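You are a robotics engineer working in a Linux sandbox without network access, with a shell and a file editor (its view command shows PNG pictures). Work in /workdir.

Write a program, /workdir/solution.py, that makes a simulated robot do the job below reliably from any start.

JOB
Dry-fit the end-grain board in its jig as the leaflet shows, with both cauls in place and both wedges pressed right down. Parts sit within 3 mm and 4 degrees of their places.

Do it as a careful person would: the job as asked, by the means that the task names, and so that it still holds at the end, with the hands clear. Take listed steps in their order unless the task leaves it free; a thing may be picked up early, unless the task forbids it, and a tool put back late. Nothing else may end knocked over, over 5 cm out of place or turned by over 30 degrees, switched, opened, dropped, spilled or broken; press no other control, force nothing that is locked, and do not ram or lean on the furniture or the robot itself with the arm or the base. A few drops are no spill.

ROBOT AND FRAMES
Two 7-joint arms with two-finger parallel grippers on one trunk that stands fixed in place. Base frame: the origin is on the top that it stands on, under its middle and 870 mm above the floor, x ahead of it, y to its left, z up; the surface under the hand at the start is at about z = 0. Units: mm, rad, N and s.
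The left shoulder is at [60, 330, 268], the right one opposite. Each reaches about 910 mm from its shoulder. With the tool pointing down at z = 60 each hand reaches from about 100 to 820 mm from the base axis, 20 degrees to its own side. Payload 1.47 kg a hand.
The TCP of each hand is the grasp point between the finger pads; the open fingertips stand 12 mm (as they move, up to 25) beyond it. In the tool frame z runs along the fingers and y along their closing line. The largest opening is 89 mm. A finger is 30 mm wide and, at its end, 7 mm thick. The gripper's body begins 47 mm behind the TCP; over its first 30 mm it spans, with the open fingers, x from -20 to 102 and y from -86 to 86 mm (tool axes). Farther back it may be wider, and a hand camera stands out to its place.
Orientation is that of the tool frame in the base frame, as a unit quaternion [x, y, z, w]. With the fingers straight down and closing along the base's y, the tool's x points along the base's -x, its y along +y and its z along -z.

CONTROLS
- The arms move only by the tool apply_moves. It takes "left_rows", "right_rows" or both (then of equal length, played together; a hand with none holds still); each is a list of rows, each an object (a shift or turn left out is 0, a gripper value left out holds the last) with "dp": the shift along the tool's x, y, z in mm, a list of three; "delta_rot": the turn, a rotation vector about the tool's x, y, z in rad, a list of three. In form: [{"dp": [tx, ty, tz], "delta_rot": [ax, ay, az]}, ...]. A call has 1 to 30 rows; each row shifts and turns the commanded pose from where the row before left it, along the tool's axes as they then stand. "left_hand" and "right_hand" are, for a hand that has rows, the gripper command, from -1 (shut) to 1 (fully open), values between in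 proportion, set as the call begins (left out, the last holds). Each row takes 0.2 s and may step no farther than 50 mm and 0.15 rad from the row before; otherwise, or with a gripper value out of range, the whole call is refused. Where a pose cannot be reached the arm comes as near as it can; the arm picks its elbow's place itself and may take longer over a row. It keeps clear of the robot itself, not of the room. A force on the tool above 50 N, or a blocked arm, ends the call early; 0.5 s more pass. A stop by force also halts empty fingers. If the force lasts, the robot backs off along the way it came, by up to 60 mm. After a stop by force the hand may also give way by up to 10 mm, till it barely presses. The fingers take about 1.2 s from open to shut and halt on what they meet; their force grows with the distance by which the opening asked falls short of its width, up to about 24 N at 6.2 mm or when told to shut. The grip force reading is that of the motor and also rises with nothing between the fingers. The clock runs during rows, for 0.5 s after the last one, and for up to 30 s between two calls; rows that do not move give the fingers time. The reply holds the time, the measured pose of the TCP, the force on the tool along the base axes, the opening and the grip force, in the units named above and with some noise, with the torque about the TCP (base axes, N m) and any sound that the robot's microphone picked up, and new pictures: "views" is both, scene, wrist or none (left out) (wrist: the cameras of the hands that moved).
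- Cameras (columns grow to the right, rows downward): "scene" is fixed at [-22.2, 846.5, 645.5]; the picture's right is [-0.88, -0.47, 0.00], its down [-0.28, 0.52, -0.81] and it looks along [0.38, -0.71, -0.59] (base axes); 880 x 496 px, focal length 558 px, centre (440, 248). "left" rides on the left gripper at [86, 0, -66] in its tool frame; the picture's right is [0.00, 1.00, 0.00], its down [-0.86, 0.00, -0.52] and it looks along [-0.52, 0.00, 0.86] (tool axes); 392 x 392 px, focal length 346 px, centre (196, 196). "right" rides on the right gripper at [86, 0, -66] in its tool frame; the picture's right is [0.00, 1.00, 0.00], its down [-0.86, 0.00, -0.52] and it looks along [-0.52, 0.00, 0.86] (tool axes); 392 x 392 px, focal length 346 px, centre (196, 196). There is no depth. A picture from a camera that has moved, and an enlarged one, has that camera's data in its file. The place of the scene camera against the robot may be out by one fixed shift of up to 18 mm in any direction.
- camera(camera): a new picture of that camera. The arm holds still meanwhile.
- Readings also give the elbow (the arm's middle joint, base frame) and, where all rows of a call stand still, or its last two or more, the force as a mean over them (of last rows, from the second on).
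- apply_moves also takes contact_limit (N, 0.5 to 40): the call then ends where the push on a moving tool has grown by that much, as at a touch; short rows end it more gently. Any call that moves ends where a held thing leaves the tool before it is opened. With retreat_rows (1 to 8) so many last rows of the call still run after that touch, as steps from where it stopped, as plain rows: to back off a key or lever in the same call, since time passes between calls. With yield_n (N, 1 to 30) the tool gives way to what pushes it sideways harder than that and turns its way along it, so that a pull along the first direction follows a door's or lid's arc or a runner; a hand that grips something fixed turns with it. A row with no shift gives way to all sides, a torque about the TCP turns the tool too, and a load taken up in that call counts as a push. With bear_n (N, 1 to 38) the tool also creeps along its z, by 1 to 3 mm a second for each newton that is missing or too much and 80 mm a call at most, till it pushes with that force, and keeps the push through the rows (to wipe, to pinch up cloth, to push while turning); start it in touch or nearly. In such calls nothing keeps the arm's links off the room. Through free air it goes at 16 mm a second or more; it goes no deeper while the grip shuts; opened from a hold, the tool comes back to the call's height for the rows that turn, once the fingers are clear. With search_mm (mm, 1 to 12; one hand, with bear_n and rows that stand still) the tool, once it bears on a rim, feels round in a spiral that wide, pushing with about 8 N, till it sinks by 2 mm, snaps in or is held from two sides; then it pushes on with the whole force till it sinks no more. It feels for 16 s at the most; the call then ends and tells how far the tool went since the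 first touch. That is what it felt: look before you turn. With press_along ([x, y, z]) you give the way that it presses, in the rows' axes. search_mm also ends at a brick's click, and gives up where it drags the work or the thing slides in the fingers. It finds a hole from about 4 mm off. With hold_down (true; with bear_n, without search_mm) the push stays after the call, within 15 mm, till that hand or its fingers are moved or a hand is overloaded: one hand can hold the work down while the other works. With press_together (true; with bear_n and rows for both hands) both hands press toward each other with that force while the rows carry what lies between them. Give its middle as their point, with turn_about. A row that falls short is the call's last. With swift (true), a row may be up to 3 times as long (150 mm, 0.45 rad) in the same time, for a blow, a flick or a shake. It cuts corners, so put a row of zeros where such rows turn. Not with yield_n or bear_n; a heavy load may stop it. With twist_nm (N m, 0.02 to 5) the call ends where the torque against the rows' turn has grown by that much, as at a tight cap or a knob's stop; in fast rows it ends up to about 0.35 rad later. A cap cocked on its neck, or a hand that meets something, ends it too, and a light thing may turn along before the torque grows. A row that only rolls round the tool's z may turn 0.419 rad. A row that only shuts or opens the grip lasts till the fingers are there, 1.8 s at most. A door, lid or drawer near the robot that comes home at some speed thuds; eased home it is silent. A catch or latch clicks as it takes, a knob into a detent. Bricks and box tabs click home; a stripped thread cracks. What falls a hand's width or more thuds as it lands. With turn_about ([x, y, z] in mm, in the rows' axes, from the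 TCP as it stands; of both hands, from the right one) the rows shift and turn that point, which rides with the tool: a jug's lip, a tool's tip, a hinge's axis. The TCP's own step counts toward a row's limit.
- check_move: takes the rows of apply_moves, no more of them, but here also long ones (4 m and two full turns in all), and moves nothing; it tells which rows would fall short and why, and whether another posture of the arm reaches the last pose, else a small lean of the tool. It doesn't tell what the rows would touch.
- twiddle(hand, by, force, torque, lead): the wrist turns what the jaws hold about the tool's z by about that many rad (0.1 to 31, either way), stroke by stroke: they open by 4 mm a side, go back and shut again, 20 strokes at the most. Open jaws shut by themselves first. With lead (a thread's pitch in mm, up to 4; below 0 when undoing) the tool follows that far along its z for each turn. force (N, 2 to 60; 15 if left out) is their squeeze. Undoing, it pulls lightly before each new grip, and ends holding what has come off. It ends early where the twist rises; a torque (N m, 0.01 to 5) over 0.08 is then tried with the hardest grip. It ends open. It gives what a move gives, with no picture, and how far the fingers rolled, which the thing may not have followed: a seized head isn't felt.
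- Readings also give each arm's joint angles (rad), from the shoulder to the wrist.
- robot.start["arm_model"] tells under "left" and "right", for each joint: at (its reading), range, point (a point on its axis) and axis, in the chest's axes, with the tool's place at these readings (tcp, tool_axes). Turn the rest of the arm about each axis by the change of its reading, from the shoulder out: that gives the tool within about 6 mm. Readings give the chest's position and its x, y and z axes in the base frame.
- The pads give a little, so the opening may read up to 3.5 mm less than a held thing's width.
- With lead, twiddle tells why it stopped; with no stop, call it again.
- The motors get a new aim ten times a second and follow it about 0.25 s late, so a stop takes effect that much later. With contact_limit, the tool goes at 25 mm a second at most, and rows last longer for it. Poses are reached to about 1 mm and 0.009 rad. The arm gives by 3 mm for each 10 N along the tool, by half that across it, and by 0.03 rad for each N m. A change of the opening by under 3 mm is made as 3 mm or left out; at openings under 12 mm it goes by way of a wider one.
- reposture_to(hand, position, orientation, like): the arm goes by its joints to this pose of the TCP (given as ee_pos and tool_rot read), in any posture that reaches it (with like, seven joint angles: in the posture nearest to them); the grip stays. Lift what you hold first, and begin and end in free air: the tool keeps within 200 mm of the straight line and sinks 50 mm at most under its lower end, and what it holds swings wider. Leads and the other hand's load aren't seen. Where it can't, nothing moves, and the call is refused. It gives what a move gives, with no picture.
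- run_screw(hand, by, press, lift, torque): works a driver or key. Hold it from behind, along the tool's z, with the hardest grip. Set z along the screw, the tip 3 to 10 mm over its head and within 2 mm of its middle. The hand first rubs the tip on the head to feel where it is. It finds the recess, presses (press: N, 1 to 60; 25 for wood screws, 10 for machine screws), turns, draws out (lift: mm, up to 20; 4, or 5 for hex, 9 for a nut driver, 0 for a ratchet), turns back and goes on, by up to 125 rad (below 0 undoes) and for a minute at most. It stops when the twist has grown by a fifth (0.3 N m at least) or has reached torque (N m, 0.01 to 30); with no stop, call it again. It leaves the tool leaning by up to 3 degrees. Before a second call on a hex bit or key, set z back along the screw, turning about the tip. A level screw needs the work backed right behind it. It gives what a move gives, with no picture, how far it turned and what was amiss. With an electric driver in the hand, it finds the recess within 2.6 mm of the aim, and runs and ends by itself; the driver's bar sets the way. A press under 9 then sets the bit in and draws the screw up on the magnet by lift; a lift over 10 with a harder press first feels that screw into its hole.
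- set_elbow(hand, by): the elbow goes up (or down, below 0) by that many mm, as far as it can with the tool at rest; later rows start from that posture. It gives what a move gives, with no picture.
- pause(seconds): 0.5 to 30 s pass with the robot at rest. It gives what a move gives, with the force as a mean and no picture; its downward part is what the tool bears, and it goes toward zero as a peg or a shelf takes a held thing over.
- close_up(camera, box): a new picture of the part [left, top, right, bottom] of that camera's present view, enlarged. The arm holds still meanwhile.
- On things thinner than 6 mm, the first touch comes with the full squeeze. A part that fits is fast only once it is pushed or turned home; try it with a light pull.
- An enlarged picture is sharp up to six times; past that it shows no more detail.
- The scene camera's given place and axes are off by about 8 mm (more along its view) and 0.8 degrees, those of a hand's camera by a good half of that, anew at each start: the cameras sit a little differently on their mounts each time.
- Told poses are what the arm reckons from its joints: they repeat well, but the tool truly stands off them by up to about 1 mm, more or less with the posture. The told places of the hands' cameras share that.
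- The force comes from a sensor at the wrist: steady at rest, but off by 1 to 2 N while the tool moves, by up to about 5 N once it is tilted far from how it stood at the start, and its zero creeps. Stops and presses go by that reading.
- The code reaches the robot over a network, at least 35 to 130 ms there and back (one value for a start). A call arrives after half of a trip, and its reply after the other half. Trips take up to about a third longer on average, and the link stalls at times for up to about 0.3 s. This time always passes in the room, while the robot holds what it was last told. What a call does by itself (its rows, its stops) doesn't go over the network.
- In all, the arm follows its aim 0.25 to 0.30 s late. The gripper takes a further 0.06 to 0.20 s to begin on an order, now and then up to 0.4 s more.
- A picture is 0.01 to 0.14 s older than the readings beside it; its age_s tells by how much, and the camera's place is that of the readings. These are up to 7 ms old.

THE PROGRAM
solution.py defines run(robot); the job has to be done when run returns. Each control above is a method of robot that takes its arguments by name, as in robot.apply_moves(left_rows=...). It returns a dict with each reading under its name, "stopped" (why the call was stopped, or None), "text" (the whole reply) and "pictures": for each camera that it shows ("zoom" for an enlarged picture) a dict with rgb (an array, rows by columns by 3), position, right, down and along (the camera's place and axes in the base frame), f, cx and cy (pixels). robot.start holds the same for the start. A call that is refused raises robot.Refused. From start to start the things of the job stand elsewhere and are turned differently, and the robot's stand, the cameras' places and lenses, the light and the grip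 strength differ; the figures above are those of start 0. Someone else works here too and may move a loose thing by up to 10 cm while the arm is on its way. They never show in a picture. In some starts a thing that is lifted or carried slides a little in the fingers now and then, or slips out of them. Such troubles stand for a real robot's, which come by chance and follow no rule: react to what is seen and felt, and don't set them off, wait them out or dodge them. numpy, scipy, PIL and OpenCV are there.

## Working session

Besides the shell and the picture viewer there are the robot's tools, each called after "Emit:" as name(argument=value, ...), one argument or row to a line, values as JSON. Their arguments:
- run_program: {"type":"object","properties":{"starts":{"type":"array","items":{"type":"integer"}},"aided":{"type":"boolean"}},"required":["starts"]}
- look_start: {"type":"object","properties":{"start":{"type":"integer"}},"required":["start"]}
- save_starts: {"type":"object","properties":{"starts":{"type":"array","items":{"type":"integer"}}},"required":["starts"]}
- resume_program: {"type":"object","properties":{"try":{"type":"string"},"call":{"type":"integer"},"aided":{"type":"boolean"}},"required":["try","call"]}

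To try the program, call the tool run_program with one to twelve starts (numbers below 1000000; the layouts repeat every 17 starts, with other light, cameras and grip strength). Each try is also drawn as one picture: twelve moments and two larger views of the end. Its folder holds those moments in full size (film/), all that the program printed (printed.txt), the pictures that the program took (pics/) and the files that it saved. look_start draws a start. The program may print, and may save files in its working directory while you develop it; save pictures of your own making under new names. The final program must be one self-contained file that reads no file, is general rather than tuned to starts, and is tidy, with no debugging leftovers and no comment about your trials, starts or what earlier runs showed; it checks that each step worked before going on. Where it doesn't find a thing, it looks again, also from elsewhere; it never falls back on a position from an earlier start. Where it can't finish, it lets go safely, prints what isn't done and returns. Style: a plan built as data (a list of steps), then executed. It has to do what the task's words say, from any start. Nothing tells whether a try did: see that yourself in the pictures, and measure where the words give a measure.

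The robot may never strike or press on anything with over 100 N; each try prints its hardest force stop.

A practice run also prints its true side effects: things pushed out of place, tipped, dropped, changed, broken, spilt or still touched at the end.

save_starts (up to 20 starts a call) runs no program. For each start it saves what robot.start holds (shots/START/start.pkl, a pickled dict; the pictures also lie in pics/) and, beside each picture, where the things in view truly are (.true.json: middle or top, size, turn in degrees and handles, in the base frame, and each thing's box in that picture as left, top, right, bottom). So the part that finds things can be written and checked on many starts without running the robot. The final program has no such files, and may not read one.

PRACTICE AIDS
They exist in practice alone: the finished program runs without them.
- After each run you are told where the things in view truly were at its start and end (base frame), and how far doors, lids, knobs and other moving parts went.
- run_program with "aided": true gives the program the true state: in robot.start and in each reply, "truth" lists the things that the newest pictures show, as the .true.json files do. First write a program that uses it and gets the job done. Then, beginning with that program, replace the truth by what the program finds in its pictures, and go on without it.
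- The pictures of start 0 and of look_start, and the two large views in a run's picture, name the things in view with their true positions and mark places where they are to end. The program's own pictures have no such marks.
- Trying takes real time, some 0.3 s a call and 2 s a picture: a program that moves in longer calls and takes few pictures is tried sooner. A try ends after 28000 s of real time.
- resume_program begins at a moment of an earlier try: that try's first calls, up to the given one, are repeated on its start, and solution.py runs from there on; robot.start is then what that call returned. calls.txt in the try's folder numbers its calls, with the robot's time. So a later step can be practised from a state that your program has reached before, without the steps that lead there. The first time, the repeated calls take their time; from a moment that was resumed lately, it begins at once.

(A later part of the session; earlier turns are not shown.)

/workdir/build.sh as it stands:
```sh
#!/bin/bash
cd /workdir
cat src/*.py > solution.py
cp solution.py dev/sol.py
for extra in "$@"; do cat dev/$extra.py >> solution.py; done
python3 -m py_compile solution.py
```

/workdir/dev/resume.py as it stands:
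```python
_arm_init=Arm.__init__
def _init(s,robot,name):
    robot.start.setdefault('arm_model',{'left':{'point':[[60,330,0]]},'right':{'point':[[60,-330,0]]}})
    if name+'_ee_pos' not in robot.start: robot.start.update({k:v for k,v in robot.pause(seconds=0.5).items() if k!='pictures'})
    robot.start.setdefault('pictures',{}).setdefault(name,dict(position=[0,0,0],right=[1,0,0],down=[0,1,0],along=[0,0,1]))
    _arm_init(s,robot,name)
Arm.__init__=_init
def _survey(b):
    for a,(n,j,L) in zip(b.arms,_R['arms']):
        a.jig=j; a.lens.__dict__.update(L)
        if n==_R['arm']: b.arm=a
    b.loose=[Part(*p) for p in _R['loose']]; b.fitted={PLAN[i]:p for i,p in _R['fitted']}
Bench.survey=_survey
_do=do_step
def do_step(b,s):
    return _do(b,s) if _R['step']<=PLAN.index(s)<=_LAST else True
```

```bash
cd /workdir && cat src/b_vision.py; cat dev/debug.py; cat dev/resume.sh
```

```text
# ---------------------------------------------------------------- pictures

# Each surface as (log red/green, log green/blue, log brightness) against the jig's floor:
# its look in full light and its look in shade.
SHADES = {
    "purpleheart": ((0.25, -0.06, -0.7), (0.40, -0.05, -2.2)),
    "padauk": ((0.48, 0.10, -0.7), (0.74, 0.40, -2.3)),
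    "maple": ((0.16, 0.25, -0.1), (0.18, 0.36, -1.5)),
    "cherry": ((0.36, 0.26, -0.5), (0.42, 0.47, -2.1)),
    "walnut": ((0.24, 0.16, -0.8), (0.32, 0.37, -2.3)),
    "caul": ((0.21, 0.78, -0.3), (0.23, 0.8, -1.8)),
    "wedge": ((-0.27, 0.26, -0.4), (-0.35, 0.48, -2.0)),
    "rail": ((-0.07, -0.09, -0.5), (-0.22, -0.22, -1.8)),
    "floor": ((0.0, 0.0, 0.2), (-0.01, -0.01, -0.9)),
    "mat": ((-0.05, 0.08, -0.2), (-0.04, 0.10, -1.5)),
    "black": ((0.03, 0.0, -1.3), (0.03, 0.0, -2.5)),
}
SHADE_LIMITS = np.float32([(-0.35, -1, -4), (1, 0.8, 1)])
WIDE_OPEN = 88.8


def finger_reach(opening):
    """How far the fingertips stand beyond the TCP."""
    return float(np.interp(opening, (0, 18, 36, 48, 60, 75, 89),
                           (24.2, 25.1, 24.4, 23.2, 21.2, 17.3, 12.0)))


def finger_solids(opening):
    """The thin pad and the thicker back of each finger, in the tool's frame."""
    tip, half = finger_reach(opening), opening / 2
    finger = [box((-16, 16), (half, half + 7), (tip - 60, tip)),
              box((-16, 16), (half, half + 15), (tip - 60, tip - 8))]
    return finger + [solid * (1, -1, 1) for solid in finger]


def sample(image, pixels):
    """The image's values at these pixels, and 0 outside it."""
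    pixels = pixels.astype(np.float32)
    return cv2.remap(image, pixels[..., 0], pixels[..., 1], cv2.INTER_LINEAR)


def blurred(image, sigma):
    return cv2.GaussianBlur(image, (0, 0), sigma)


def inner(a, b):
    return np.einsum("...k,...k->...", a, b)


def camera_pose(picture):
    axes = np.column_stack([picture[name] for name in ("right", "down", "along")])
    return shift(*picture["position"]) @ turn(*Rotation.from_matrix(axes).as_rotvec())


class Lens:
    """What is known of a hand camera: its told mount, and how it differs from what is told."""

    def __init__(self, mount):
        self.mount = mount
        self.offset = np.eye(4)
        self.zoom = 1.0
        self.white = None


class View:
    """One picture of a hand camera."""

    def __init__(self, picture, lens, opening):
        self.lens, self.opening = lens, opening
        self.told = camera_pose(picture)
        self.tool = self.told @ inverse(lens.mount)
        self.focal = picture["f"]
        self.centre = np.array([picture["cx"], picture["cy"]]) - 0.5
        self.rgb = np.asarray(picture["rgb"], np.float32)
        red, green, blue = cv2.split(blurred(np.log(self.rgb + 4), 0.9))
        self.shade = cv2.merge([red - green, green - blue, (red + green + blue) / 3])

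    def project(self, points, pose=np.eye(4)):
        seen = moved(inverse(self.told @ self.lens.offset) @ pose, points)
        rays = seen[..., :2] / np.maximum(seen[..., 2:], 5.0)
        return rays * self.focal * self.lens.zoom + self.centre

    def scale(self, point):
        """Pixels to the millimetre at a point."""
        return self.focal / norm(point - place(self.told))

    def cover(self, solids, pose):
        mask = np.zeros(self.rgb.shape[:2], np.uint8)
        for solid in solids:
            corners = np.round(self.project(solid, pose)).astype(np.int32)
            cv2.fillConvexPoly(mask, cv2.convexHull(corners), 1)
        return mask

    @cached_property
    def clear(self):
        """1 where the picture shows something other than the hand's own fingers."""
        fingers = self.cover(finger_solids(self.opening), self.tool)
        fingers[[0, -1]] = fingers[:, [0, -1]] = 1
        return 1 - cv2.dilate(fingers, np.ones((7, 7), np.uint8)).astype(np.float32)

    @cached_property
    def belief(self):
        """For each surface, how likely each pixel is to show it."""
        shade = np.clip(self.shade - self.lens.white, *SHADE_LIMITS)
        noise = 0.02 + 0.022 * np.maximum(-shade[..., 2], 0)
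        weight = cv2.merge([1 / noise, 0.75 / noise, np.full_like(noise, 4)])
        likeness = {}
        for name, ends in SHADES.items():
            lit, dark = np.float32(ends)
            away, span = (shade - lit) * weight, (dark - lit) * weight
            miss = away - np.clip(inner(away, span) / inner(span, span), 0, 1)[..., None] * span
            likeness[name] = (1 + inner(miss, miss) / 4) ** -4
        total = sum(likeness.values()) + 1e-6
        belief = {name: value / total for name, value in likeness.items()}
        belief["maple"] *= 0.3 + 0.7 * self.grain()
        return belief

    def grain(self):
        """Near 1 on figured wood and near 0 on the bench, which has the colour of maple."""
        light = self.shade[..., 2]
        ripple = np.abs(blurred(light, 0.6) - blurred(light, 2.0))
        level = cv2.medianBlur(np.clip(ripple * 4000, 0, 255).astype(np.uint8), 9) / 4000
        return np.clip((level - 0.005) / 0.005, 0, 1).astype(np.float32)

    def past(self, others, solid=None):
        """This view without what other solids cover; given a solid, only those in front of it."""
        if solid is not None:
            across = separations([solid], others)[1][0]
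            front = across @ place(self.told) > (across @ solid.T).max(axis=1)
            others = np.asarray(others)[front]
        eye = inverse(self.told)
        hidden = self.cover([s for s in others if moved(eye, s)[:, 2].min() > 10], np.eye(4))
        view = copy.copy(self)
        view.belief, view.clear = self.belief, self.clear * (1 - hidden)
        return view

    def balance(self, mask):
        """Take these pixels as the camera's picture of the jig's floor."""
        self.lens.white = np.median(self.shade[mask], axis=0)
        self.__dict__.pop("belief", None)


# ---------------------------------------------------------------- fitting outlines

@dataclass
class Marks:
    """Points of a model's outline, and where a view shows an edge beside each of them."""
    view: View
    points: np.ndarray
    normals: np.ndarray
    pixels: np.ndarray
    weights: np.ndarray

    def misses(self, pose):
        return np.sum((self.view.project(self.points, pose) - self.pixels) * self.normals, axis=1)


def outline(view, solids, pose, per_edge):
    """Points on the outline that solids have in a view, with its outward directions."""
    corners = [view.project(solid, pose).astype(np.float32) for solid in solids]
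    rings = [cv2.convexHull(flat, returnPoints=False).ravel() for flat in corners]
    sides = [flat[np.roll(ring, -1)] - flat[ring] for flat, ring in zip(corners, rings)]
    outward = [side[:, ::-1] * (1, -1) / (norm(side, axis=1)[:, None] + 1e-6) for side in sides]
    steps = np.linspace(0.12, 0.88, per_edge)[:, None, None]
    points, normals = [], []
    for i, (solid, ring) in enumerate(zip(solids, rings)):
        long = norm(sides[i], axis=1) > 7
        spots = (solid[ring] * (1 - steps) + solid[np.roll(ring, -1)] * steps)[:, long].reshape(-1, 3)
        pixels = view.project(spots, pose)[:, None]
        bare = np.ones(len(spots), bool)
        for j in set(range(len(solids))) - {i}:
            bare &= np.sum((pixels - corners[j][rings[j]]) * outward[j], axis=2).max(axis=1) > 3
        points.append(spots[bare])
        normals.append(np.tile(outward[i][long], (per_edge, 1))[bare])
    return np.concatenate(points), np.concatenate(normals)


def eased(view, pose, points, normals):
    """Where points on the outline of a sharp-edged part come to lie as its edges are rounded."""
    to_camera = inverse(view.told) @ pose
    seen = moved(to_camera, points)
    outward = np.column_stack([normals, -inner(normals, seen[:, :2]) / seen[:, 2]]) @ to_camera[:3, :3]
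    outward /= norm(outward, axis=1, keepdims=True)
    return points - outward * EDGE_RADIUS * (np.abs(outward).sum(axis=1, keepdims=True) - 1)


def find_marks(view, solids, pose, surface, reach, per_edge=10):
    """Look up to `reach` mm to either side of an outline for the place where a surface ends."""
    points, normals = outline(view, solids, pose, per_edge)
    if surface in SOLIDS:
        points = eased(view, pose, points, normals)
    pixels = view.project(points, pose)
    if len(points):
        keep = sample(view.clear, pixels[None])[0] > 0.99
        points, normals, pixels = points[keep], normals[keep], pixels[keep]
    if not len(points):
        return Marks(view, points, normals, pixels, np.zeros(0))
    span = max(3, round(reach * view.scale(moved(pose, points.mean(axis=0)))))
    along = np.arange(-span - 4, span + 4.1, 0.5)
    lines = pixels[:, None] + along[:, None] * normals[:, None]
    step_filter = np.float32([[1] * 7 + [0] * 3 + [-1] * 7]) / 7
    step = cv2.filter2D(sample(view.belief[surface], lines), -1, step_filter)
    step = np.clip(step, 0, 0.5) * 2 * sample(view.clear, lines)
    change = norm(np.gradient(sample(view.shade, lines), axis=1) * (1, 0.8, 0.2), axis=2)
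    change = cv2.GaussianBlur(change, (5, 1), 1.0)
    merit = (step * change * np.exp(-0.5 * (along / span) ** 2))[:, 7:-7]
    rows, best = np.arange(len(points)), merit[:, 1:-1].argmax(axis=1) + 1
    before, peak, after = (merit[rows, best + k] for k in (-1, 0, 1))
    fraction = np.clip(0.5 * (after - before) / np.maximum(2 * peak - before - after, 1e-6), -1, 1)
    offset = along[best + 7] + 0.5 * fraction
    weights = np.minimum(2 * step[rows, best + 7], 1) * np.minimum(peak / 0.004, 1)
    return Marks(view, points, normals, pixels + offset[:, None] * normals, weights)


def adjust(views, solids, surface, pose_of, spread, reaches, per_edge=10):
    """The numbers, each about as large as its spread, that lay an outline on the edges seen."""
    spread = np.asarray(spread, float)
    guess = np.zeros(len(spread))
    for reach in reaches:
        pose = pose_of(guess * spread)
        found = [find_marks(view, solids, pose, surface, reach, per_edge) for view in views]
        trust = np.concatenate([marks.weights for marks in found])
        slack = np.concatenate([
            np.full(len(marks.weights), max(0.7, 0.25 * reach * marks.view.scale(place(pose))))
            for marks in found])

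        def misses(numbers):
            trial = pose_of(numbers * spread)
            return np.concatenate([marks.misses(trial) for marks in found])

        miss = misses(guess)
        slope = np.column_stack([(misses(guess + 0.01 * unit) - miss) / 0.01
                                 for unit in np.eye(len(guess))])
        change = np.zeros(len(guess))
        for _ in range(4):
            weight = trust / (slack ** 2 + (miss + slope @ change) ** 2) / 4
            weighted = slope.T * weight
            change = -np.linalg.solve(weighted @ slope + np.eye(len(guess)), weighted @ miss + guess)
        guess += change
    return pose_of(guess * spread)


def agreement(views, solids, surface, pose):
    """From 0 to 1: how well the views bear out the colour and the outline of solids at a pose."""
    edges, fills = [], []
    for view in views:
        marks = find_marks(view, solids, pose, surface, 3)
        inside = view.cover(solids, pose) * view.clear > 0
        if len(marks.weights) >= 12 and inside.any():
            slack = 1.0 + 0.5 * view.scale(place(pose))
            edges.append(np.mean(marks.weights * np.exp(-0.5 * (marks.misses(pose) / slack) ** 2)))
            fills.append(min(1.0, view.belief[surface][inside].mean() / 0.8))
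    return float(np.mean(edges) * np.mean(fills)) if edges else 0.0


def plan_grid(centre, radius, pitch):
    steps = np.arange(-radius, radius + 1, pitch)
    return np.dstack(np.meshgrid(centre[0] + steps, centre[1] + steps))


def plan_map(views, surface, grid, heights):
    """Seen from above: how likely each spot is to be filled by a surface at all these heights."""
    total, count = 0.0, 0.0
    for view in views:
        layers = [view.project(np.dstack([grid, np.full(grid.shape[:2], z)])) for z in heights]
        shown = np.min([sample(view.clear, pixels) for pixels in layers], axis=0)
        total += shown * np.min([sample(view.belief[surface], pixels) for pixels in layers], axis=0)
        count += shown
    return total / np.maximum(count, 1)


def stencil(solids, pose, pitch):
    """The footprint of solids on a grid that has the frame's origin at its middle."""
    flats = [moved(pose, solid)[:, :2] / pitch for solid in solids]
    half = int(np.abs(flats).max()) + 4
    mask = np.zeros((2 * half + 1, 2 * half + 1), np.float32)
    for flat in flats:
        cv2.fillConvexPoly(mask, cv2.convexHull(np.round(flat + half).astype(np.int32)), 1)
    return mask


def match(plan, mask):
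    """How much fuller a map is within a footprint than just around it, for each of its spots."""
    rim = cv2.dilate(mask, np.ones((7, 7), np.uint8)) - mask
    kernel = mask / mask.sum() - 0.7 * rim / rim.sum()
    return cv2.filter2D(plan, -1, kernel, borderType=cv2.BORDER_CONSTANT)


# ---------------------------------------------------------------- finding the jig

def find_jig(view):
    """The jig's pose as one view shows it, or None. This also sets the camera's white."""
    red_green, green_blue, light = cv2.split(view.shade)
    pale = (np.abs(red_green) < 0.14) & (np.abs(green_blue) < 0.25) & (light > np.median(light))
    if not pale.any():
        return None
    view.balance(pale & (light >= np.median(light[pale])))
    grid = plan_grid(place(view.told), 300, 3)
    plan = plan_map([view], "rail", grid, [JIG_FLOOR + 14])
    options = []
    for yaw in np.arange(0, math.tau, 0.06):
        turned = turn(z=yaw) @ inverse(shift(*JIG_MIDDLE))
        _, score, _, (column, row) = cv2.minMaxLoc(match(plan, stencil(JIG_RAILS, turned, 3)))
        options.append((score, shift(*grid[row, column], JIG_FLOOR) @ turned))
    score, rough = max(options, key=lambda option: option[0])
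    floor = view.cover([box((20, 190), (20, 190), (0, 0))], rough) * view.clear > 0
    if score < 0.4 or not floor.any():
        return None
    view.balance(floor)
    return adjust([view], JIG_RAILS, "rail", lambda d: rough @ shift(d[0], d[1]) @ turn(z=d[2]),
                  (10, 10, 0.05), (10, 6, 3))


def calibrate(views, rough):
    """Fit a camera's mount and focal length to its views of the jig; gives the jig's pose."""
    lens = views[0].lens

    def pose_of(d):
        lens.offset, lens.zoom = twist(d[:6]), 1 + d[6]
        return rough @ shift(*d[7:10]) @ turn(z=d[10])

    spread = (6, 6, 10, 0.01, 0.01, 0.01, 0.002, 10, 10, 0.3, 0.03)
    return adjust(views, JIG_RAILS, "rail", pose_of, spread, (14, 10, 6, 3, 2, 2), per_edge=16)


# ---------------------------------------------------------------- finding parts

@dataclass(eq=False)
class Part:
    kind: str
    pose: np.ndarray
    score: float = 1.0
    seen_near: bool = False

    @property
    def solid(self):
        return moved(self.pose, SOLIDS[self.kind])

    @property
    def upright(self):
        return tilt(self.pose) < 0.12


def size_of(kind):
    return np.ptp(SOLIDS[kind], axis=0)


def likenesses(kind):
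    """The turns that leave a part looking as it did."""
    corners = set(map(tuple, SOLIDS[kind].round(1)))
    return [t for t in SQUARE_TURNS if set(map(tuple, moved(t, SOLIDS[kind]).round(1))) == corners]


SQUARE_TURNS = [turn(*vector) for vector in Rotation.create_group("O").as_rotvec()]
LIKENESSES = {kind: likenesses(kind) for kind in SOLIDS}


def rests(kind):
    """The ways in which a part can lie on a level top, the usual one first."""
    ways = [turn(), turn(x=QUARTER)]
    if kind == "wedge":
        ways += [turn(x=-QUARTER), turn(y=QUARTER), turn(x=math.pi)]
    elif kind in ("maple", "cherry"):
        ways.append(turn(y=QUARTER))
    return ways


def fit_part(views, kind, rough, spread, reaches, axes=np.eye(4)):
    """Fit a part near a rough pose. It shifts and turns about its middle, along these axes."""
    frame = shift(*place(rough)) @ attitude(axes)
    rest = inverse(frame) @ rough
    pose = adjust(views, [SOLIDS[kind]], kind, lambda d: frame @ twist(d) @ rest, spread, reaches)
    return Part(kind, pose, agreement(views, [SOLIDS[kind]], kind, pose))


def best_of(parts):
    return max(parts, key=lambda part: part.score)


def levelled(part, ground):
    """The pose of a part if it stands upright where it is, on a top of this height."""
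    x, y, _ = place(part.pose)
    return shift(x, y, ground + size_of(part.kind)[2] / 2) @ turn(z=bearing(part.pose[:, 0]))


def righted(part):
    """The same part, with the pose among its likenesses that has its top most nearly up."""
    poses = [part.pose @ like for like in LIKENESSES[part.kind]]
    return Part(part.kind, max(poses, key=lambda pose: round(pose[2, 2], 3)), part.score)


def fit_upright(views, part, ground, reaches):
    """Fit a part as standing upright on a top of this height; a wedge either way round."""
    poses = [levelled(part, ground) @ turn(z=yaw)
             for yaw in ((0, math.pi) if part.kind == "wedge" else (0,))]
    return best_of(fit_part(views, part.kind, pose, (10, 10, 0, 0, 0, 0.25), reaches) for pose in poses)


def rough_pose(views, kind, spot, rest, ground):
    """Where near a spot the footprint of a part that lies in a given way fits best."""
    grid = plan_grid(spot, size_of(kind)[0] / 2 + 40, 2)
    near = (norm(grid - spot[:2], axis=2) < 24).astype(np.uint8)
    height = np.ptp(moved(rest, SOLIDS[kind])[:, 2])
    plan = plan_map(views, kind, grid, (ground + height / 4, ground + height))
    options = []
    for yaw in np.arange(0, math.pi, math.pi / 36):
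        scores = match(plan, stencil([SOLIDS[kind]], turn(z=yaw) @ rest, 2))
        _, score, _, (column, row) = cv2.minMaxLoc(scores, near)
        options.append((score, shift(*grid[row, column], ground + height / 2) @ turn(z=yaw)))
    return max(options, key=lambda option: option[0])[1]


def identify(views, kind, spot, ground):
    """The part that best explains a patch of its colour at a spot, however it may lie there."""
    rough = rough_pose(views, kind, spot, turn(), ground)
    usual = fit_upright(views, Part(kind, rough), ground, (8, 6, 4, 3, 2))
    if usual.score > 0.88:
        return usual
    found = []
    for rest in rests(kind):
        rough = rough_pose(views, kind, spot, rest, ground)
        for yaw, rise in itertools.product(range(4 if kind == "wedge" else 1), (0, 22)):
            found.append(fit_part(views, kind, rough @ shift(z=rise) @ turn(z=yaw * QUARTER) @ rest,
                                  (10, 10, 14, 0.3, 0.3, 0.3), (10, 8, 6, 4, 3, 2)))
    other = righted(best_of(found))
    slight = tilt(other.pose) < 0.25 and abs(other.pose[2, 3] - usual.pose[2, 3]) < 6
    return usual if usual.score > other.score - (0.25 if slight else 0.1) else other


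def find_parts(views, kind, centre, radius, ground_at, known=()):
    """All parts of a kind that the views show around a centre, apart from the known solids."""
    grid = plan_grid(centre, radius, 2)
    plan = plan_map(views, kind, grid, [MAT_TOP + 22])

    def wipe(solid):
        corners = np.round((solid[:, :2] - grid[0, 0]) / 2).astype(np.int32)
        cv2.fillConvexPoly(plan, cv2.convexHull(corners), 0)
        cv2.polylines(plan, [cv2.convexHull(corners)], True, 0, 5)

    for solid in known:
        wipe(solid)
    masks = [stencil([SOLIDS[kind]], turn(z=yaw), 2) for yaw in np.arange(0, math.pi, math.pi / 18)]
    parts = []
    for _ in range(8):
        scores = np.max([match(plan, mask) for mask in masks], axis=0)
        _, score, _, (column, row) = cv2.minMaxLoc(scores)
        if score < 0.25:
            break
        spot = grid[row, column]
        part = identify(views, kind, spot, ground_at(spot))
        fresh = all(norm(place(part.pose) - solid.mean(axis=0)) > 14
                    for solid in [*known, *(other.solid for other in parts)])
        if part.score > 0.45 and fresh:
            parts.append(part)
        wipe(part.solid)
        wipe(moved(shift(*spot), brick(16, 16, 0)))
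    return parts




# ================= development logging (never part of the final file)
import pickle as _pk, time as _tm, sys as _sys, traceback as _tb
np.set_printoptions(suppress=True, linewidth=200, precision=1)
import builtins as _bi
_F=open('trace.txt','w')
def print(*a,**k):
    _bi.print(*a,file=_F,flush=True)
    if not str(a[0]).startswith((' ','STEP')): _bi.print(*[str(x)[:150] for x in a])
_S = dict(truth=[], t=0, n=0, log=[], arms=None)
def _tpose(t):
    k=[k for k in SOLIDS if k in t['name']]
    return k[0] if k else None
def _near(kind, p):
    c=[t for t in _S['truth'] if _tpose(t)==kind]
    return min(c,key=lambda t:norm(np.array(t['centre'])-p)) if c else None
def _ps(p): return f"{p.kind[:4]} {place(p.pose)} y{math.degrees(bearing(p.pose[:,0])):.1f} t{math.degrees(tilt(p.pose)):.0f} s{p.score:.2f}"
def _ts(p):
    t=_near(p.kind,place(p.pose))
    return f" | true {t['centre']} y{t['yaw']} t{t['tilt']} err {place(p.pose)-t['centre']}" if t else ''
class _Spy:
    def __init__(s,r): s.r=r; s.start=r.start; s.Refused=r.Refused; _S['truth']=r.start.get('truth',[])
    def __getattr__(s,name):
        f=getattr(s.r,name)
        def call(**kw):
            _S['n']+=1
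            try: rep=f(**kw)
            except s.r.Refused as e:
                print('   REFUSED',name,str(e)[:200]); raise
            if rep.get('truth'): _S['truth']=rep['truth']
            if name=='apply_moves':
                h='left' if 'left_rows' in kw else 'right'; _S['t']=rep['t']
                who=[fr.name for fr in _tb.extract_stack()[-5:-2]]
                print(f"   .{_S['n']} t{rep['t']:.0f} {'/'.join(w for w in who if w!='w')} {h[0]} n{len(kw[h+'_rows'])} {np.array(rep[h+'_ee_pos'])} F{np.array(rep[h+'_force'])} w{rep[h+'_grip_width']} g{rep[h+'_grip_force']} j{np.array(rep[h+'_joint angles'])}",(rep['stopped'] or '').split('; the comm')[0].replace('the force on the tool changed by as much as was asked','TOUCH').replace('stopped in ','')[:150],{k:v for k,v in rep.items() if not k.startswith(('left','right','chest','stopped','head')) and k not in('t','text','stopped','pictures','truth')} or '')
                _tx=[l for l in rep['text'].split('\n') if not l.startswith(('t:','left_','right_','chest','head','left joints allow','right joints allow','stopped'))]
                if _tx: print('     TEXT',_tx)
            elif name=='set_elbow':
                h=kw['hand']; print(f"   .{_S['n']} t{rep['t']:.0f} ELBOW {np.array(rep[h+'_ee_pos'])} j{np.array(rep[h+'_joint angles'])} {rep[h+'_elbow']}",[l for l in rep['text'].split('\n') if not l.startswith(('t:','left_','right_','chest','head','left joints allow','right joints allow'))])
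            elif name=='check_move':
                if 'short' in rep['text']: print(f"   .{_S['n']} check",rep['text'][:150])
            elif name=='camera':
                _S['log'].append((_S['n'],kw['camera'],{k:v for k,v in rep['pictures'][kw['camera']].items() if k!='rgb'},rep.get('truth')))
            return rep
        return call
def _wrap(name,after=None,before=None,owner=None):
    f=getattr(owner,name) if owner else globals()[name]
    def w(*a,**k):
        if before: before(*a,**k)
        t0=_tm.process_time(); r=f(*a,**k); _S['dt']=_tm.process_time()-t0
        if after: after(r,*a,**k)
        return r
    setattr(owner,name,w) if owner else globals().__setitem__(name,w)
def _fit(r,*a,**k):
    who=_sys._getframe(2).f_code.co_name
    if who not in('<genexpr>','identify','<listcomp>'): print(f"  @{_S['n']} {who}: {_ps(r)}{_ts(r)}")
_wrap('fit_part',_fit); _wrap('fit_upright',_fit)
def _scan(r,b,spot,d):
    print(f"  @{_S['n']} scan {np.array(spot)} {d} cpu {_S['dt']:.1f}")
    for p in b.loose:
        if np.abs(place(p.pose)[:2]-spot[:2]).max()<d/2+40: print('     ',_ps(p)+_ts(p))
_wrap('scan',_scan,owner=Bench)
_wrap('resight',lambda r,b,*a:print('  jig',place(b.arm.jig)),owner=Bench)
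_wrap('sight_jig',lambda r,b,a:print('  jig',place(a.jig),round(math.degrees(bearing(a.jig[:,0])),2),place(a.lens.offset)),owner=Bench)
_wrap('plan_move',lambda m,*a:print(f"  plan cpu {_S['dt']:.1f}",m and f"{m.arm.name} {_ps(m.part)} grip {place(m.grip)} w{m.width:.0f}/{m.opening:.0f} pick {np.degrees(tool_angles(m.pick))} put {place(m.goal)} {np.degrees(tool_angles(m.goal@m.grip))}"))
def _step(b,s):
    print(f"STEP {PLAN.index(s)} {s.kind} call {_S['n']} t{_S['t']:.0f}")
    _S['states'][_S['n']]=dict(step=PLAN.index(s),arm=b.arm.name,arms=[(a.name,a.jig,dict(a.lens.__dict__)) for a in b.arms],loose=[(p.kind,p.pose,p.score,p.seen_near) for p in b.loose],fitted=[(PLAN.index(k),v) for k,v in b.fitted.items()])
_S['states']={}
_wrap('do_step',before=_step)
_run=run
def run(robot):
    try: _run(_Spy(robot))
    finally:
        print('END t',_S['t'],'calls',_S['n'])
        _pk.dump((_S['log'],_S['states']),open('log.pkl','wb'))
#!/bin/bash
# resume.sh RUN STEP [LASTSTEP] -> builds solution.py that continues RUN at the beginning of STEP; prints the call number
cd /workdir; ./build.sh debug
python3 - "$@" <<'P'
import sys,pickle
run,step=sys.argv[1],int(sys.argv[2]); last=int(sys.argv[3]) if len(sys.argv)>3 else 99
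log,st=pickle.load(open(f'runs/{run}/log.pkl','rb')); n=min(k for k,v in st.items() if v['step']==step)
open('solution.py','a').write(f"\n_R=_pk.loads({pickle.dumps(st[n])!r}); _S['n']={n}; _LAST={last}\n"+open('dev/resume.py').read())
print('resume',run,'call',n)
P
```

```bash
cd /workdir && grep -n -B6 -A2 "left the tool" runs/013_start3/trace.txt | cut -c1-260 | head -80
```

```text
112-   .107 t174 put_block/let_go/go l n3 [ 378.4 -151.9   78.9] F[-0.4  0.3 -0.4] w41.0 g0.1 j[ 0.5  0.6  0.6  1.7 -0.5  0.9 -0.3]  
113-   .109 t175 push/travel/go l n2 [ 378.4 -152.5   89.9] F[-0.3  0.2 -0.2] w41.0 g0.0 j[ 0.5  0.6  0.6  1.7 -0.5  0.9 -0.3]  
114-   .110 t178 push/travel/go l n14 [ 340.5 -153.7   79.2] F[-0.4  0.3 -0.4] w1.6 g0.2 j[ 0.7  0.5  0.4  1.8 -0.2  0.8  1.2]  
115-   .111 t179 settle_block/push/set_fingers l n1 [ 340.6 -153.9   79.5] F[-0.3  0.3 -0.3] w1.6 g0.0 j[ 0.7  0.5  0.4  1.8 -0.2  0.8  1.2]  
116-   .112 t181 settle_block/push/feel l n4 [ 340.4 -154.2   65.6] F[-0.3  0.1  0. ] w1.6 g0.0 j[ 0.7  0.5  0.4  1.9 -0.2  0.8  1.2]  
117-   .113 t184 settle_block/push/feel l n12 [ 366.3 -154.8   65.4] F[-3.  -0.2  0.4] w0.0 g20.9 j[ 0.7  0.6  0.3  1.8 -0.2  0.8  1.2]  
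118:   .114 t185 settle_block/push/go l n2 [ 364.2 -154.    65.5] F[-0.3  0.2 -0.4] w2.0 g0.0 j[ 0.7  0.6  0.3  1.8 -0.2  0.8  1.2] row 2 (left hand): the held thing left the tool 
119:stopped in row 2 (left hand): the held thing left the tool; the commanded pose is now the measured one
120-   .116 t186 views_of/travel/go l n2 [ 364.4 -153.8   89.5] F[-0.3  0.3 -0.6] w2.0 g0.1 j[ 0.7  0.5  0.4  1.8 -0.2  0.9  1.2]  
121-   .117 t191 views_of/travel/go l n18 [ 350.7 -177.   212.7] F[-0.2  0.4 -0.6] w88.9 g0.0 j[ 0.3  0.5  0.8  1.7 -0.2  1.  -1. ]  
--
126-      purp [ 418.2 -265.7   23. ] y40.4 t0 s0.92 | true [416.0, -267.0, 23.0] y40.0 t0 err [2.2 1.3 0. ]
127-      purp [ 225.8 -277.8   23. ] y29.9 t0 s0.88 | true [224.0, -279.0, 23.0] y31.0 t0 err [1.8 1.2 0. ]
128-   .126 t200 push/travel/go l n5 [ 340.3 -154.3   79.2] F[-0.5  0.2 -0.3] w2.7 g0.0 j[ 0.6  0.5  0.5  1.8 -0.4  0.9  1.3]  
129-   .127 t201 settle_block/push/set_fingers l n1 [ 340.4 -154.3   79.5] F[-0.4  0.3 -0.3] w2.7 g0.0 j[ 0.6  0.5  0.5  1.8 -0.4  0.9  1.3]  
130-   .128 t202 settle_block/push/feel l n4 [ 340.1 -154.7   65.5] F[-0.4  0.4 -0.3] w2.7 g0.0 j[ 0.6  0.6  0.5  1.8 -0.4  0.8  1.3]  
131-   .129 t206 settle_block/push/feel l n12 [ 366.3 -154.2   66.3] F[-3.2  0.3  0.5] w0.0 g9.0 j[ 0.6  0.6  0.5  1.8 -0.4  0.9  1.2]  
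132:   .130 t207 settle_block/push/go l n2 [ 365.1 -154.    65.8] F[-0.2  0.1 -0.5] w1.6 g0.0 j[ 0.6  0.6  0.5  1.8 -0.4  0.9  1.3] row 2 (left hand): the held thing left the tool 
133:stopped in row 2 (left hand): the held thing left the tool; the commanded pose is now the measured one
134-   .132 t208 views_of/travel/go l n2 [ 364.6 -154.8   90.1] F[-0.3  0.3 -0.2] w2.0 g0.0 j[ 0.6  0.6  0.5  1.8 -0.4  0.9  1.2]  
135-   .133 t212 views_of/travel/go l n18 [ 352.2 -176.1  211.8] F[-0.3  0.2 -0.5] w88.9 g0.1 j[ 0.1  0.6  1.1  1.7 -0.4  1.1 -0.8]  
```

```bash
cd /workdir && for s in 0 4; do echo == $s; grep -n -B1 "left the tool" runs/013_start$s/trace.txt | grep -v "^[0-9]*:stopped" | sed 's/j\[[^]]*\]//' | cut -c1-200 | head -60; done
```

```text
== 0
67-   .65 t115 settle_block/push/go l n2 [398.  107.6  65.6] F[ 0.  -0.7  0.5] w0.0 g18.0   
68:   .67 t116 inspect/travel/go l n2 [397.8 106.8  95.1] F[-0.1  0.3  0.1] w2.0 g0.2  row 2 (left hand): the held thing left the tool 
--
127-   .126 t203 settle_block/push/feel r n11 [400.1 -35.5  64.4] F[-0.4 -3.6  0.8] w0.0 g5.4   
128:   .127 t204 settle_block/push/go r n2 [399.6 -36.3  65.3] F[-0.2  0.6 -0.3] w2.0 g0.0  row 2 (right hand): the held thing left the tool 
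--
139-   .142 t224 settle_block/push/feel r n11 [399.2 -35.5  65. ] F[-1.  -1.8 -0.1] w0.0 g17.8   
140:   .143 t225 settle_block/push/go r n2 [400.1 -36.9  65.1] F[ 0.1  0.3 -0.4] w0.0 g5.9  row 2 (right hand): the held thing left the tool 
--
257-   .260 t404 settle_block/push/feel l n11 [327.5  35.7  65.7] F[-0.6 -4.2  0.5] w0.0 g18.1   
258:   .261 t405 settle_block/push/go l n2 [327.2  34.3  65. ] F[-0.6  0.7  0.5] w1.6 g0.1  row 2 (left hand): the held thing left the tool 
--
269-   .277 t426 settle_block/push/feel l n12 [328.2  36.1  66. ] F[ 0.2 -3.7  0.4] w0.0 g18.1   
270:   .278 t427 settle_block/push/go l n2 [327.4  35.6  64.7] F[-0.5  0.3  0.7] w2.0 g0.1  row 2 (left hand): the held thing left the tool 
--
291-   .305 t460 settle_block/push/go l n2 [294.4  69.7  65.1] F[-2.9  1.1  0.3] w0.0 g18.0   
292:   .307 t461 inspect/travel/go l n2 [294.7  69.3  95.9] F[-0.4  0.4  0.4] w2.0 g0.1  row 2 (left hand): the held thing left the tool 
--
310-   .328 t488 do_step/take/set_fingers r n1 [ 211.3 -227.3   43.8] F[0.1 0.7 0.7] w35.9 g23.5   
311:   .329 t489 put_block/bring_down/go r n15 [ 244.5 -166.3  105.7] F[-0.1  0.7  0.2] w0.0 g9.5  row 6 (right hand): the held thing left the tool 
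--
421-   .434 t645 settle_block/push/feel l n12 [254.9 108.1  65.9] F[-2.2 -4.4  1.9] w0.0 g17.7   
422:   .435 t646 settle_block/push/go l n2 [253.8 107.5  64.5] F[-0.7  0.3  0.6] w2.0 g0.0  row 2 (left hand): the held thing left the tool 
--
433-   .451 t666 settle_block/push/feel l n12 [255.7 108.5  67.6] F[-0.2 -5.   2. ] w0.0 g17.8   
434:   .452 t668 settle_block/push/go l n2 [254.4 107.8  66.3] F[-0.6 -0.9  0.4] w2.0 g0.0  row 2 (left hand): the held thing left the tool 
--
445-   .468 t688 settle_block/push/feel l n12 [256.4 108.5  67.1] F[ 0.9 -4.8  1.9] w0.0 g17.7   
446:   .469 t690 settle_block/push/go l n2 [254.9 107.5  65.2] F[-0.3 -0.2  0.8] w2.0 g0.5  row 2 (left hand): the held thing left the tool 
--
457-   .485 t711 settle_block/push/feel l n12 [256.5 108.2  65.9] F[-0.5 -3.8  1.7] w0.0 g17.9   
458:   .486 t712 settle_block/push/go l n2 [255.3 107.7  64.8] F[-0.4 -0.6  0.4] w2.0 g0.0  row 2 (left hand): the held thing left the tool 
--
469-   .502 t733 settle_block/push/feel l n12 [255.4 108.3  65.9] F[ 0.  -3.7  1.7] w0.0 g17.8   
470:   .503 t734 settle_block/push/go l n2 [254.8 107.   64.6] F[-0.5  0.3  0.4] w2.0 g0.0  row 2 (left hand): the held thing left the tool 
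== 4
222-   .214 t336 settle_block/push/go l n2 [294.6 -32.9  64.3] F[-1.3 -0.3 -0.1] w0.0 g22.1   
223:   .216 t337 inspect/travel/go l n2 [293.9 -32.2  90. ] F[ 0.   0.2 -0.3] w1.9 g0.1  row 2 (left hand): the held thing left the tool 
--
267-   .262 t400 do_step/take/set_fingers l n1 [183.2 273.9  44.4] F[0.  0.4 0.1] w36.0 g27.8   
268:   .263 t402 put_block/bring_down/go l n14 [199.4 213.1 100.8] F[-0.1  0.7 -0.3] w0.0 g22.7  row 5 (left hand): the held thing left the tool 
--
419-   .413 t616 settle_block/push/go r n2 [ 254.  -136.9   65.9] F[ 0.2 -0.4 -0.2] w0.0 g22.2   
420:   .415 t617 inspect/travel/go r n2 [ 253.  -137.1   89.2] F[ 0.1  0.2 -0.6] w1.9 g0.1  row 2 (right hand): the held thing left the tool 
```

```bash
cd /workdir && sed -n '/STEP 13/,$p' runs/013_start3/trace.txt | sed 's/j\[[^]]*\]//' | cut -c1-230
```

```text
STEP 13 caul call 430 t650
  plan cpu 0.0 right caul [ 419.5 -389.8   22. ] y92.2 t0 s0.93 grip [-14.   0.  28.] w16/36 pick [-87.8  -0.   -0. ] put [ 327.4 -178.3   32.9] [-0. -0. -0.]
   .432 t654 take/travel/go r n13 [ 420.6 -402.9  105.8] F[-0.4  0.4  0.1] w88.9 g0.1   
  @433 take: caul [ 418.8 -391.    22. ] y91.8 t0 s0.79 | true [417.0, -392.0, 22.0] y-88.0 t0 err [1.8 1.  0. ]
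   .434 t656 do_step/take/go r n2 [ 419.4 -405.9   79.5] F[-0.3  0.4  0.2] w35.9 g0.0   
   .435 t657 do_step/take/set_fingers r n1 [ 419.4 -405.9   79.6] F[-0.3  0.4  0.2] w35.9 g0.0   
   .436 t659 do_step/take/feel r n7 [ 419.5 -404.5   49.8] F[-0.5  0.1  0.4] w35.9 g0.0   
   .437 t661 do_step/take/set_fingers r n1 [ 419.5 -404.6   49.8] F[-0.5  0.1  0.6] w16.0 g27.7   
   .438 t664 put_caul/bring_down/go r n14 [ 341.9 -181.8  105. ] F[-0.2  0.2 -0.2] w16.0 g28.0   
  @439 look_in_hand: caul [ 330.7 -181.3   75.9] y-179.8 t0 s0.93 | true [329.0, -182.0, 77.0] y0.0 t0 err [ 1.7  0.7 -1.1]
  jig [417.6   8.8  19.9]
   .440 t665 put_caul/bring_down/go r n2 [ 338.2 -183.1  104.7] F[-0.3  0.4 -0.3] w16.0 g27.7   
   .441 t668 put_caul/bring_down/feel r n11 [ 337.9 -183.    74.9] F[-0.5  0.3 -0.1] w16.0 g28.2   
   .442 t670 do_step/put_caul/feel r n8 [ 338.3 -179.    74.1] F[-0.7 -0.7  0.4] w16.0 g27.7  row 8 (right hand): TOUCH 
   .443 t672 put_caul/let_go/set_fingers r n1 [ 338.4 -179.    74.2] F[-0.4  0.2  0.2] w21.1 g0.1   
   .444 t673 put_caul/let_go/go r n3 [ 338.6 -177.9   98.7] F[-0.4  0.2  0.2] w21.1 g0.1   
   .446 t674 inspect/travel/go r n3 [ 327.1 -179.8  117.9] F[-0.3  0.3  0.1] w88.5 g0.0   
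  @447 inspect: caul [ 327.6 -178.6   32.9] y179.8 t0 s0.93 | true [325.0, -180.0, 33.0] y0.0 t0 err [ 2.6  1.4 -0.1]
  jig [419.2   9.2  19.9]
STEP 14 caul call 447 t674
  plan cpu 0.0 right caul [ 364.1 -393.    22. ] y92.2 t0 s0.91 grip [-14.   0.  28.] w16/36 pick [-87.8  -0.   -0. ] put [231.1 -80.7  32.9] [90. -0. -0.]
   .449 t678 take/travel/go r n13 [ 365.  -407.1  103.2] F[-0.3  0.5  0.2] w88.5 g0.0   
  @450 take: caul [ 363.8 -392.9   22. ] y92.1 t0 s0.77 | true [363.0, -395.0, 22.0] y-88.0 t0 err [0.8 2.1 0. ]
   .451 t679 do_step/take/go r n2 [ 364.9 -406.5   79.7] F[-0.3  0.4  0.5] w36.3 g0.1   
   .452 t680 do_step/take/set_fingers r n1 [ 364.9 -406.5   79.8] F[-0.4  0.4  0.4] w36.3 g0.1   
   .453 t682 do_step/take/feel r n7 [ 364.  -407.8   50.5] F[-0.4  0.4  0.4] w36.3 g0.1   
   .454 t684 do_step/take/set_fingers r n1 [ 364.  -407.8   50.5] F[-0.4  0.3  0.4] w16.0 g28.4   
   .455 t690 put_caul/bring_down/go r n26 [227.9 -64.6 106.5] F[-0.3  0.5 -0.3] w16.0 g27.6   
  @456 look_in_hand: caul [227.  -76.1  80.1] y-90.5 t0 s0.96 | true [227.0, -78.0, 78.0] y90.0 t0 err [-0.   1.9  2.1]
  jig [417.    9.2  19.9]
   .457 t691 put_caul/bring_down/go r n2 [226.2 -70.1 106.9] F[-0.3  0.5 -0.2] w16.0 g27.6   
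   .458 t694 put_caul/bring_down/feel r n11 [227.  -69.7  75.1] F[-0.3  0.5 -0.2] w16.0 g27.5   
   .459 t696 do_step/put_caul/feel r n8 [230.3 -69.5  74.6] F[-6.6  0.9  1.5] w16.0 g28.1   
   .460 t697 put_caul/let_go/set_fingers r n1 [230.3 -69.5  74.6] F[-0.3  0.6  0.3] w21.1 g0.0   
   .461 t699 put_caul/let_go/go r n4 [232.9 -69.   98.4] F[0.  0.5 0. ] w21.1 g0.0   
   .463 t700 inspect/travel/go r n3 [228.9 -81.9 117.6] F[-0.3  0.7  0. ] w88.9 g0.1   
  @464 inspect: caul [229.1 -80.2  32.9] y-90.1 t0 s0.98 | true [229.0, -83.0, 33.0] y90.0 t0 err [ 0.1  2.8 -0.1]
  jig [416.2   8.9  19.9]
STEP 15 wedge call 464 t700
  plan cpu 0.0 right wedg [ 286.6 -446.1   32. ] y92.3 t0 s0.97 grip [-0.  0. 32.] w20/40 pick [-87.7  -0.   -0. ] put [ 326.1 -197.    42.9] [-0. -0. -0.]
   .466 t706 take/travel/go r n25 [ 286.4 -445.8  118.6] F[-0.4  0.5  0.3] w88.9 g0.0   
  @467 take: wedg [ 285.7 -447.9   32. ] y92.5 t0 s0.94 | true [302.0, -277.0, 32.0] y-5.0 t0 err [ -16.3 -170.9    0. ]
   .468 t708 do_step/take/go r n2 [ 285.2 -447.6   94. ] F[-0.2  0.6  0.2] w40.2 g0.0   
   .469 t708 do_step/take/set_fingers r n1 [ 285.2 -447.6   94. ] F[-0.2  0.5  0.3] w40.2 g0.0   
   .470 t711 do_step/take/feel r n7 [ 285.3 -448.    63.5] F[-0.1  0.5  0.2] w40.2 g0.1   
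   .471 t712 do_step/take/set_fingers r n1 [ 285.3 -448.1   63.6] F[0.  0.3 0.5] w19.5 g27.9   
   .472 t715 put_wedge/bring_down/go r n14 [ 326.3 -198.6  121.5] F[-0.3  0.5  0.1] w19.5 g27.9   
  @473 look_in_hand: wedg [ 327.1 -198.1   88.5] y179.7 t1 s0.96 | true [301.0, -277.0, 32.0] y-5.0 t0 err [26.1 78.9 56.5]
  jig [416.8   8.9  19.9]
   .474 t717 put_wedge/bring_down/go r n2 [ 325.7 -197.9  121.1] F[-0.2  0.2  0. ] w19.5 g27.8   
   .475 t719 put_wedge/bring_down/feel r n10 [ 325.8 -198.2   94.3] F[-0.7  0.1  2.9] w19.5 g28.0   
   .476 t723 do_step/put_wedge/feel r n16 [ 326.7 -196.8   77.4] F[ 2.4 -0.8  1.6] w19.5 g28.0   
   .477 t725 put_wedge/let_go/set_fingers r n1 [ 325.2 -196.5   76.8] F[-0.3  0.6  0.3] w25.4 g0.0   
   .478 t726 put_wedge/let_go/go r n4 [ 325.2 -196.9  100.7] F[-0.1  0.4  0.2] w25.4 g0.1   
   .479 t727 settle_wedge/travel/go r n3 [ 327.3 -197.7  102.7] F[-0.1  0.6  0.2] w0.0 g21.2   
   .480 t728 do_step/settle_wedge/set_fingers r n1 [ 327.2 -197.7  102.6] F[-0.2  0.5  0.1] w0.0 g21.0   
   .481 t732 do_step/settle_wedge/feel r n15 [ 327.5 -197.    91.1] F[-0.3  0.5  0.9] w0.0 g20.5  row 13 (right hand): TOUCH 
   .482 t735 do_step/settle_wedge r n15 [ 329.4 -196.    90.9] F[-11.4  -7.5  36.1] w0.0 g21.9   
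   .483 t736 do_step/settle_wedge/go r n2 [ 326.1 -197.3   91.2] F[1.7 1.6 4.2] w0.0 g21.5   
   .484 t737 do_step/settle_wedge/go r n2 [ 324.9 -198.    99.6] F[-0.2  0.4  0. ] w0.0 g20.8   
   .485 t740 do_step/settle_wedge/feel r n13 [ 327. -197.   91.] F[-0.2  0.7  0.2] w0.0 g21.0  row 12 (right hand): TOUCH 
   .486 t741 do_step/settle_wedge/go r n2 [ 325.5 -197.8  119.7] F[-0.3  0.4  0.5] w0.0 g20.8   
STEP 16 wedge call 486 t741
  plan cpu 0.0 right wedg [ 303.4 -275.5   32. ] y-94.6 t0 s0.93 grip [ 0.  0. 32.] w20/40 pick [-94.6   0.   -0. ] put [210.8 -81.   42.9] [90.  0. -0.]
   .488 t745 take/travel/go r n14 [ 304.1 -275.4  118.8] F[-0.1  0.6  0.3] w88.9 g0.0   
  @489 take: wedg [ 302.8 -276.    32. ] y-94.8 t0 s0.94 | true [301.0, -277.0, 32.0] y-5.0 t0 err [1.8 1.  0. ]
   .490 t746 do_step/take/go r n2 [ 302.  -276.5   94.2] F[-0.1  0.7  0.3] w39.8 g0.1   
   .491 t747 do_step/take/set_fingers r n1 [ 302.  -276.5   94.2] F[-0.2  0.7  0.2] w39.8 g0.0   
   .492 t750 do_step/take/feel r n8 [ 302.8 -275.5   64.6] F[-0.3  0.7  0.2] w39.8 g0.1   
   .493 t751 do_step/take/set_fingers r n1 [ 302.8 -275.5   64.6] F[-0.5  0.6  0.7] w19.5 g27.7   
   .494 t757 put_wedge/bring_down/go r n28 [208.4 -81.8 133.1] F[-0.4  0.2 -0.3] w19.5 g27.6   
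  @495 look_in_hand: wedg [207.8 -79.9  99.7] y90.3 t1 s0.95 | true [208.0, -81.0, 100.0] y-180.0 t1 err [-0.2  1.1 -0.3]
  jig [416.4   8.4  19.9]
   .496 t758 put_wedge/bring_down/go r n2 [210.2 -82.8 132.8] F[-0.5  0.5  0. ] w19.5 g27.8   
   .497 t762 put_wedge/bring_down/feel r n12 [209.5 -83.3  94.6] F[0.1 0.4 0.1] w19.5 g27.9   
   .498 t765 do_step/put_wedge/feel r n16 [211.3 -81.3  78.5] F[2.9 0.1 1.2] w19.5 g27.8   
   .499 t766 put_wedge/let_go/set_fingers r n1 [210.1 -82.   78.4] F[-0.3  0.5  0.2] w25.4 g0.0   
   .500 t768 put_wedge/let_go/go r n3 [210.6 -82.2 102.5] F[-0.3  0.3  0.2] w25.4 g0.1   
   .501 t769 settle_wedge/travel/go r n3 [210.9 -81.3 102.6] F[-0.5  0.3  0.3] w0.0 g20.3   
   .502 t770 do_step/settle_wedge/set_fingers r n1 [210.9 -81.4 102.5] F[-0.4  0.3  0.3] w0.0 g20.2   
   .503 t773 do_step/settle_wedge/feel r n15 [211.2 -80.6  91.1] F[-0.3  0.2  1.1] w0.0 g20.4  row 14 (right hand): TOUCH 
   .504 t777 do_step/settle_wedge r n15 [211.9 -78.9  90.9] F[ -6.  -10.4  35.8] w0.0 g21.5   
   .505 t778 do_step/settle_wedge/go r n2 [210.5 -81.2  91. ] F[0.5 2.5 6.1] w0.0 g22.3   
   .506 t779 do_step/settle_wedge/go r n2 [208.8 -83.8  99.5] F[-0.3  0.4  0. ] w0.0 g20.3   
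   .507 t782 do_step/settle_wedge/feel r n13 [209.8 -82.4  91.3] F[-0.1  0.5  0.8] w0.0 g20.2  row 11 (right hand): TOUCH 
   .508 t783 do_step/settle_wedge/go r n2 [210.4 -81.8 120. ] F[-0.3  0.4 -0.1] w0.0 g20.8   
   .509 t786 run/travel/go r n14 [ 330.2 -499.5  301.1] F[-0.3  0.4  0.2] w88.9 g0.0   
   .510 t788 ELBOW [ 330.7 -499.3  301.1]  [-64.1, -333.1, 538.9] ['right hand out of reach, approached as far as the arm can: row 1']
END t 786.2 calls 510
```

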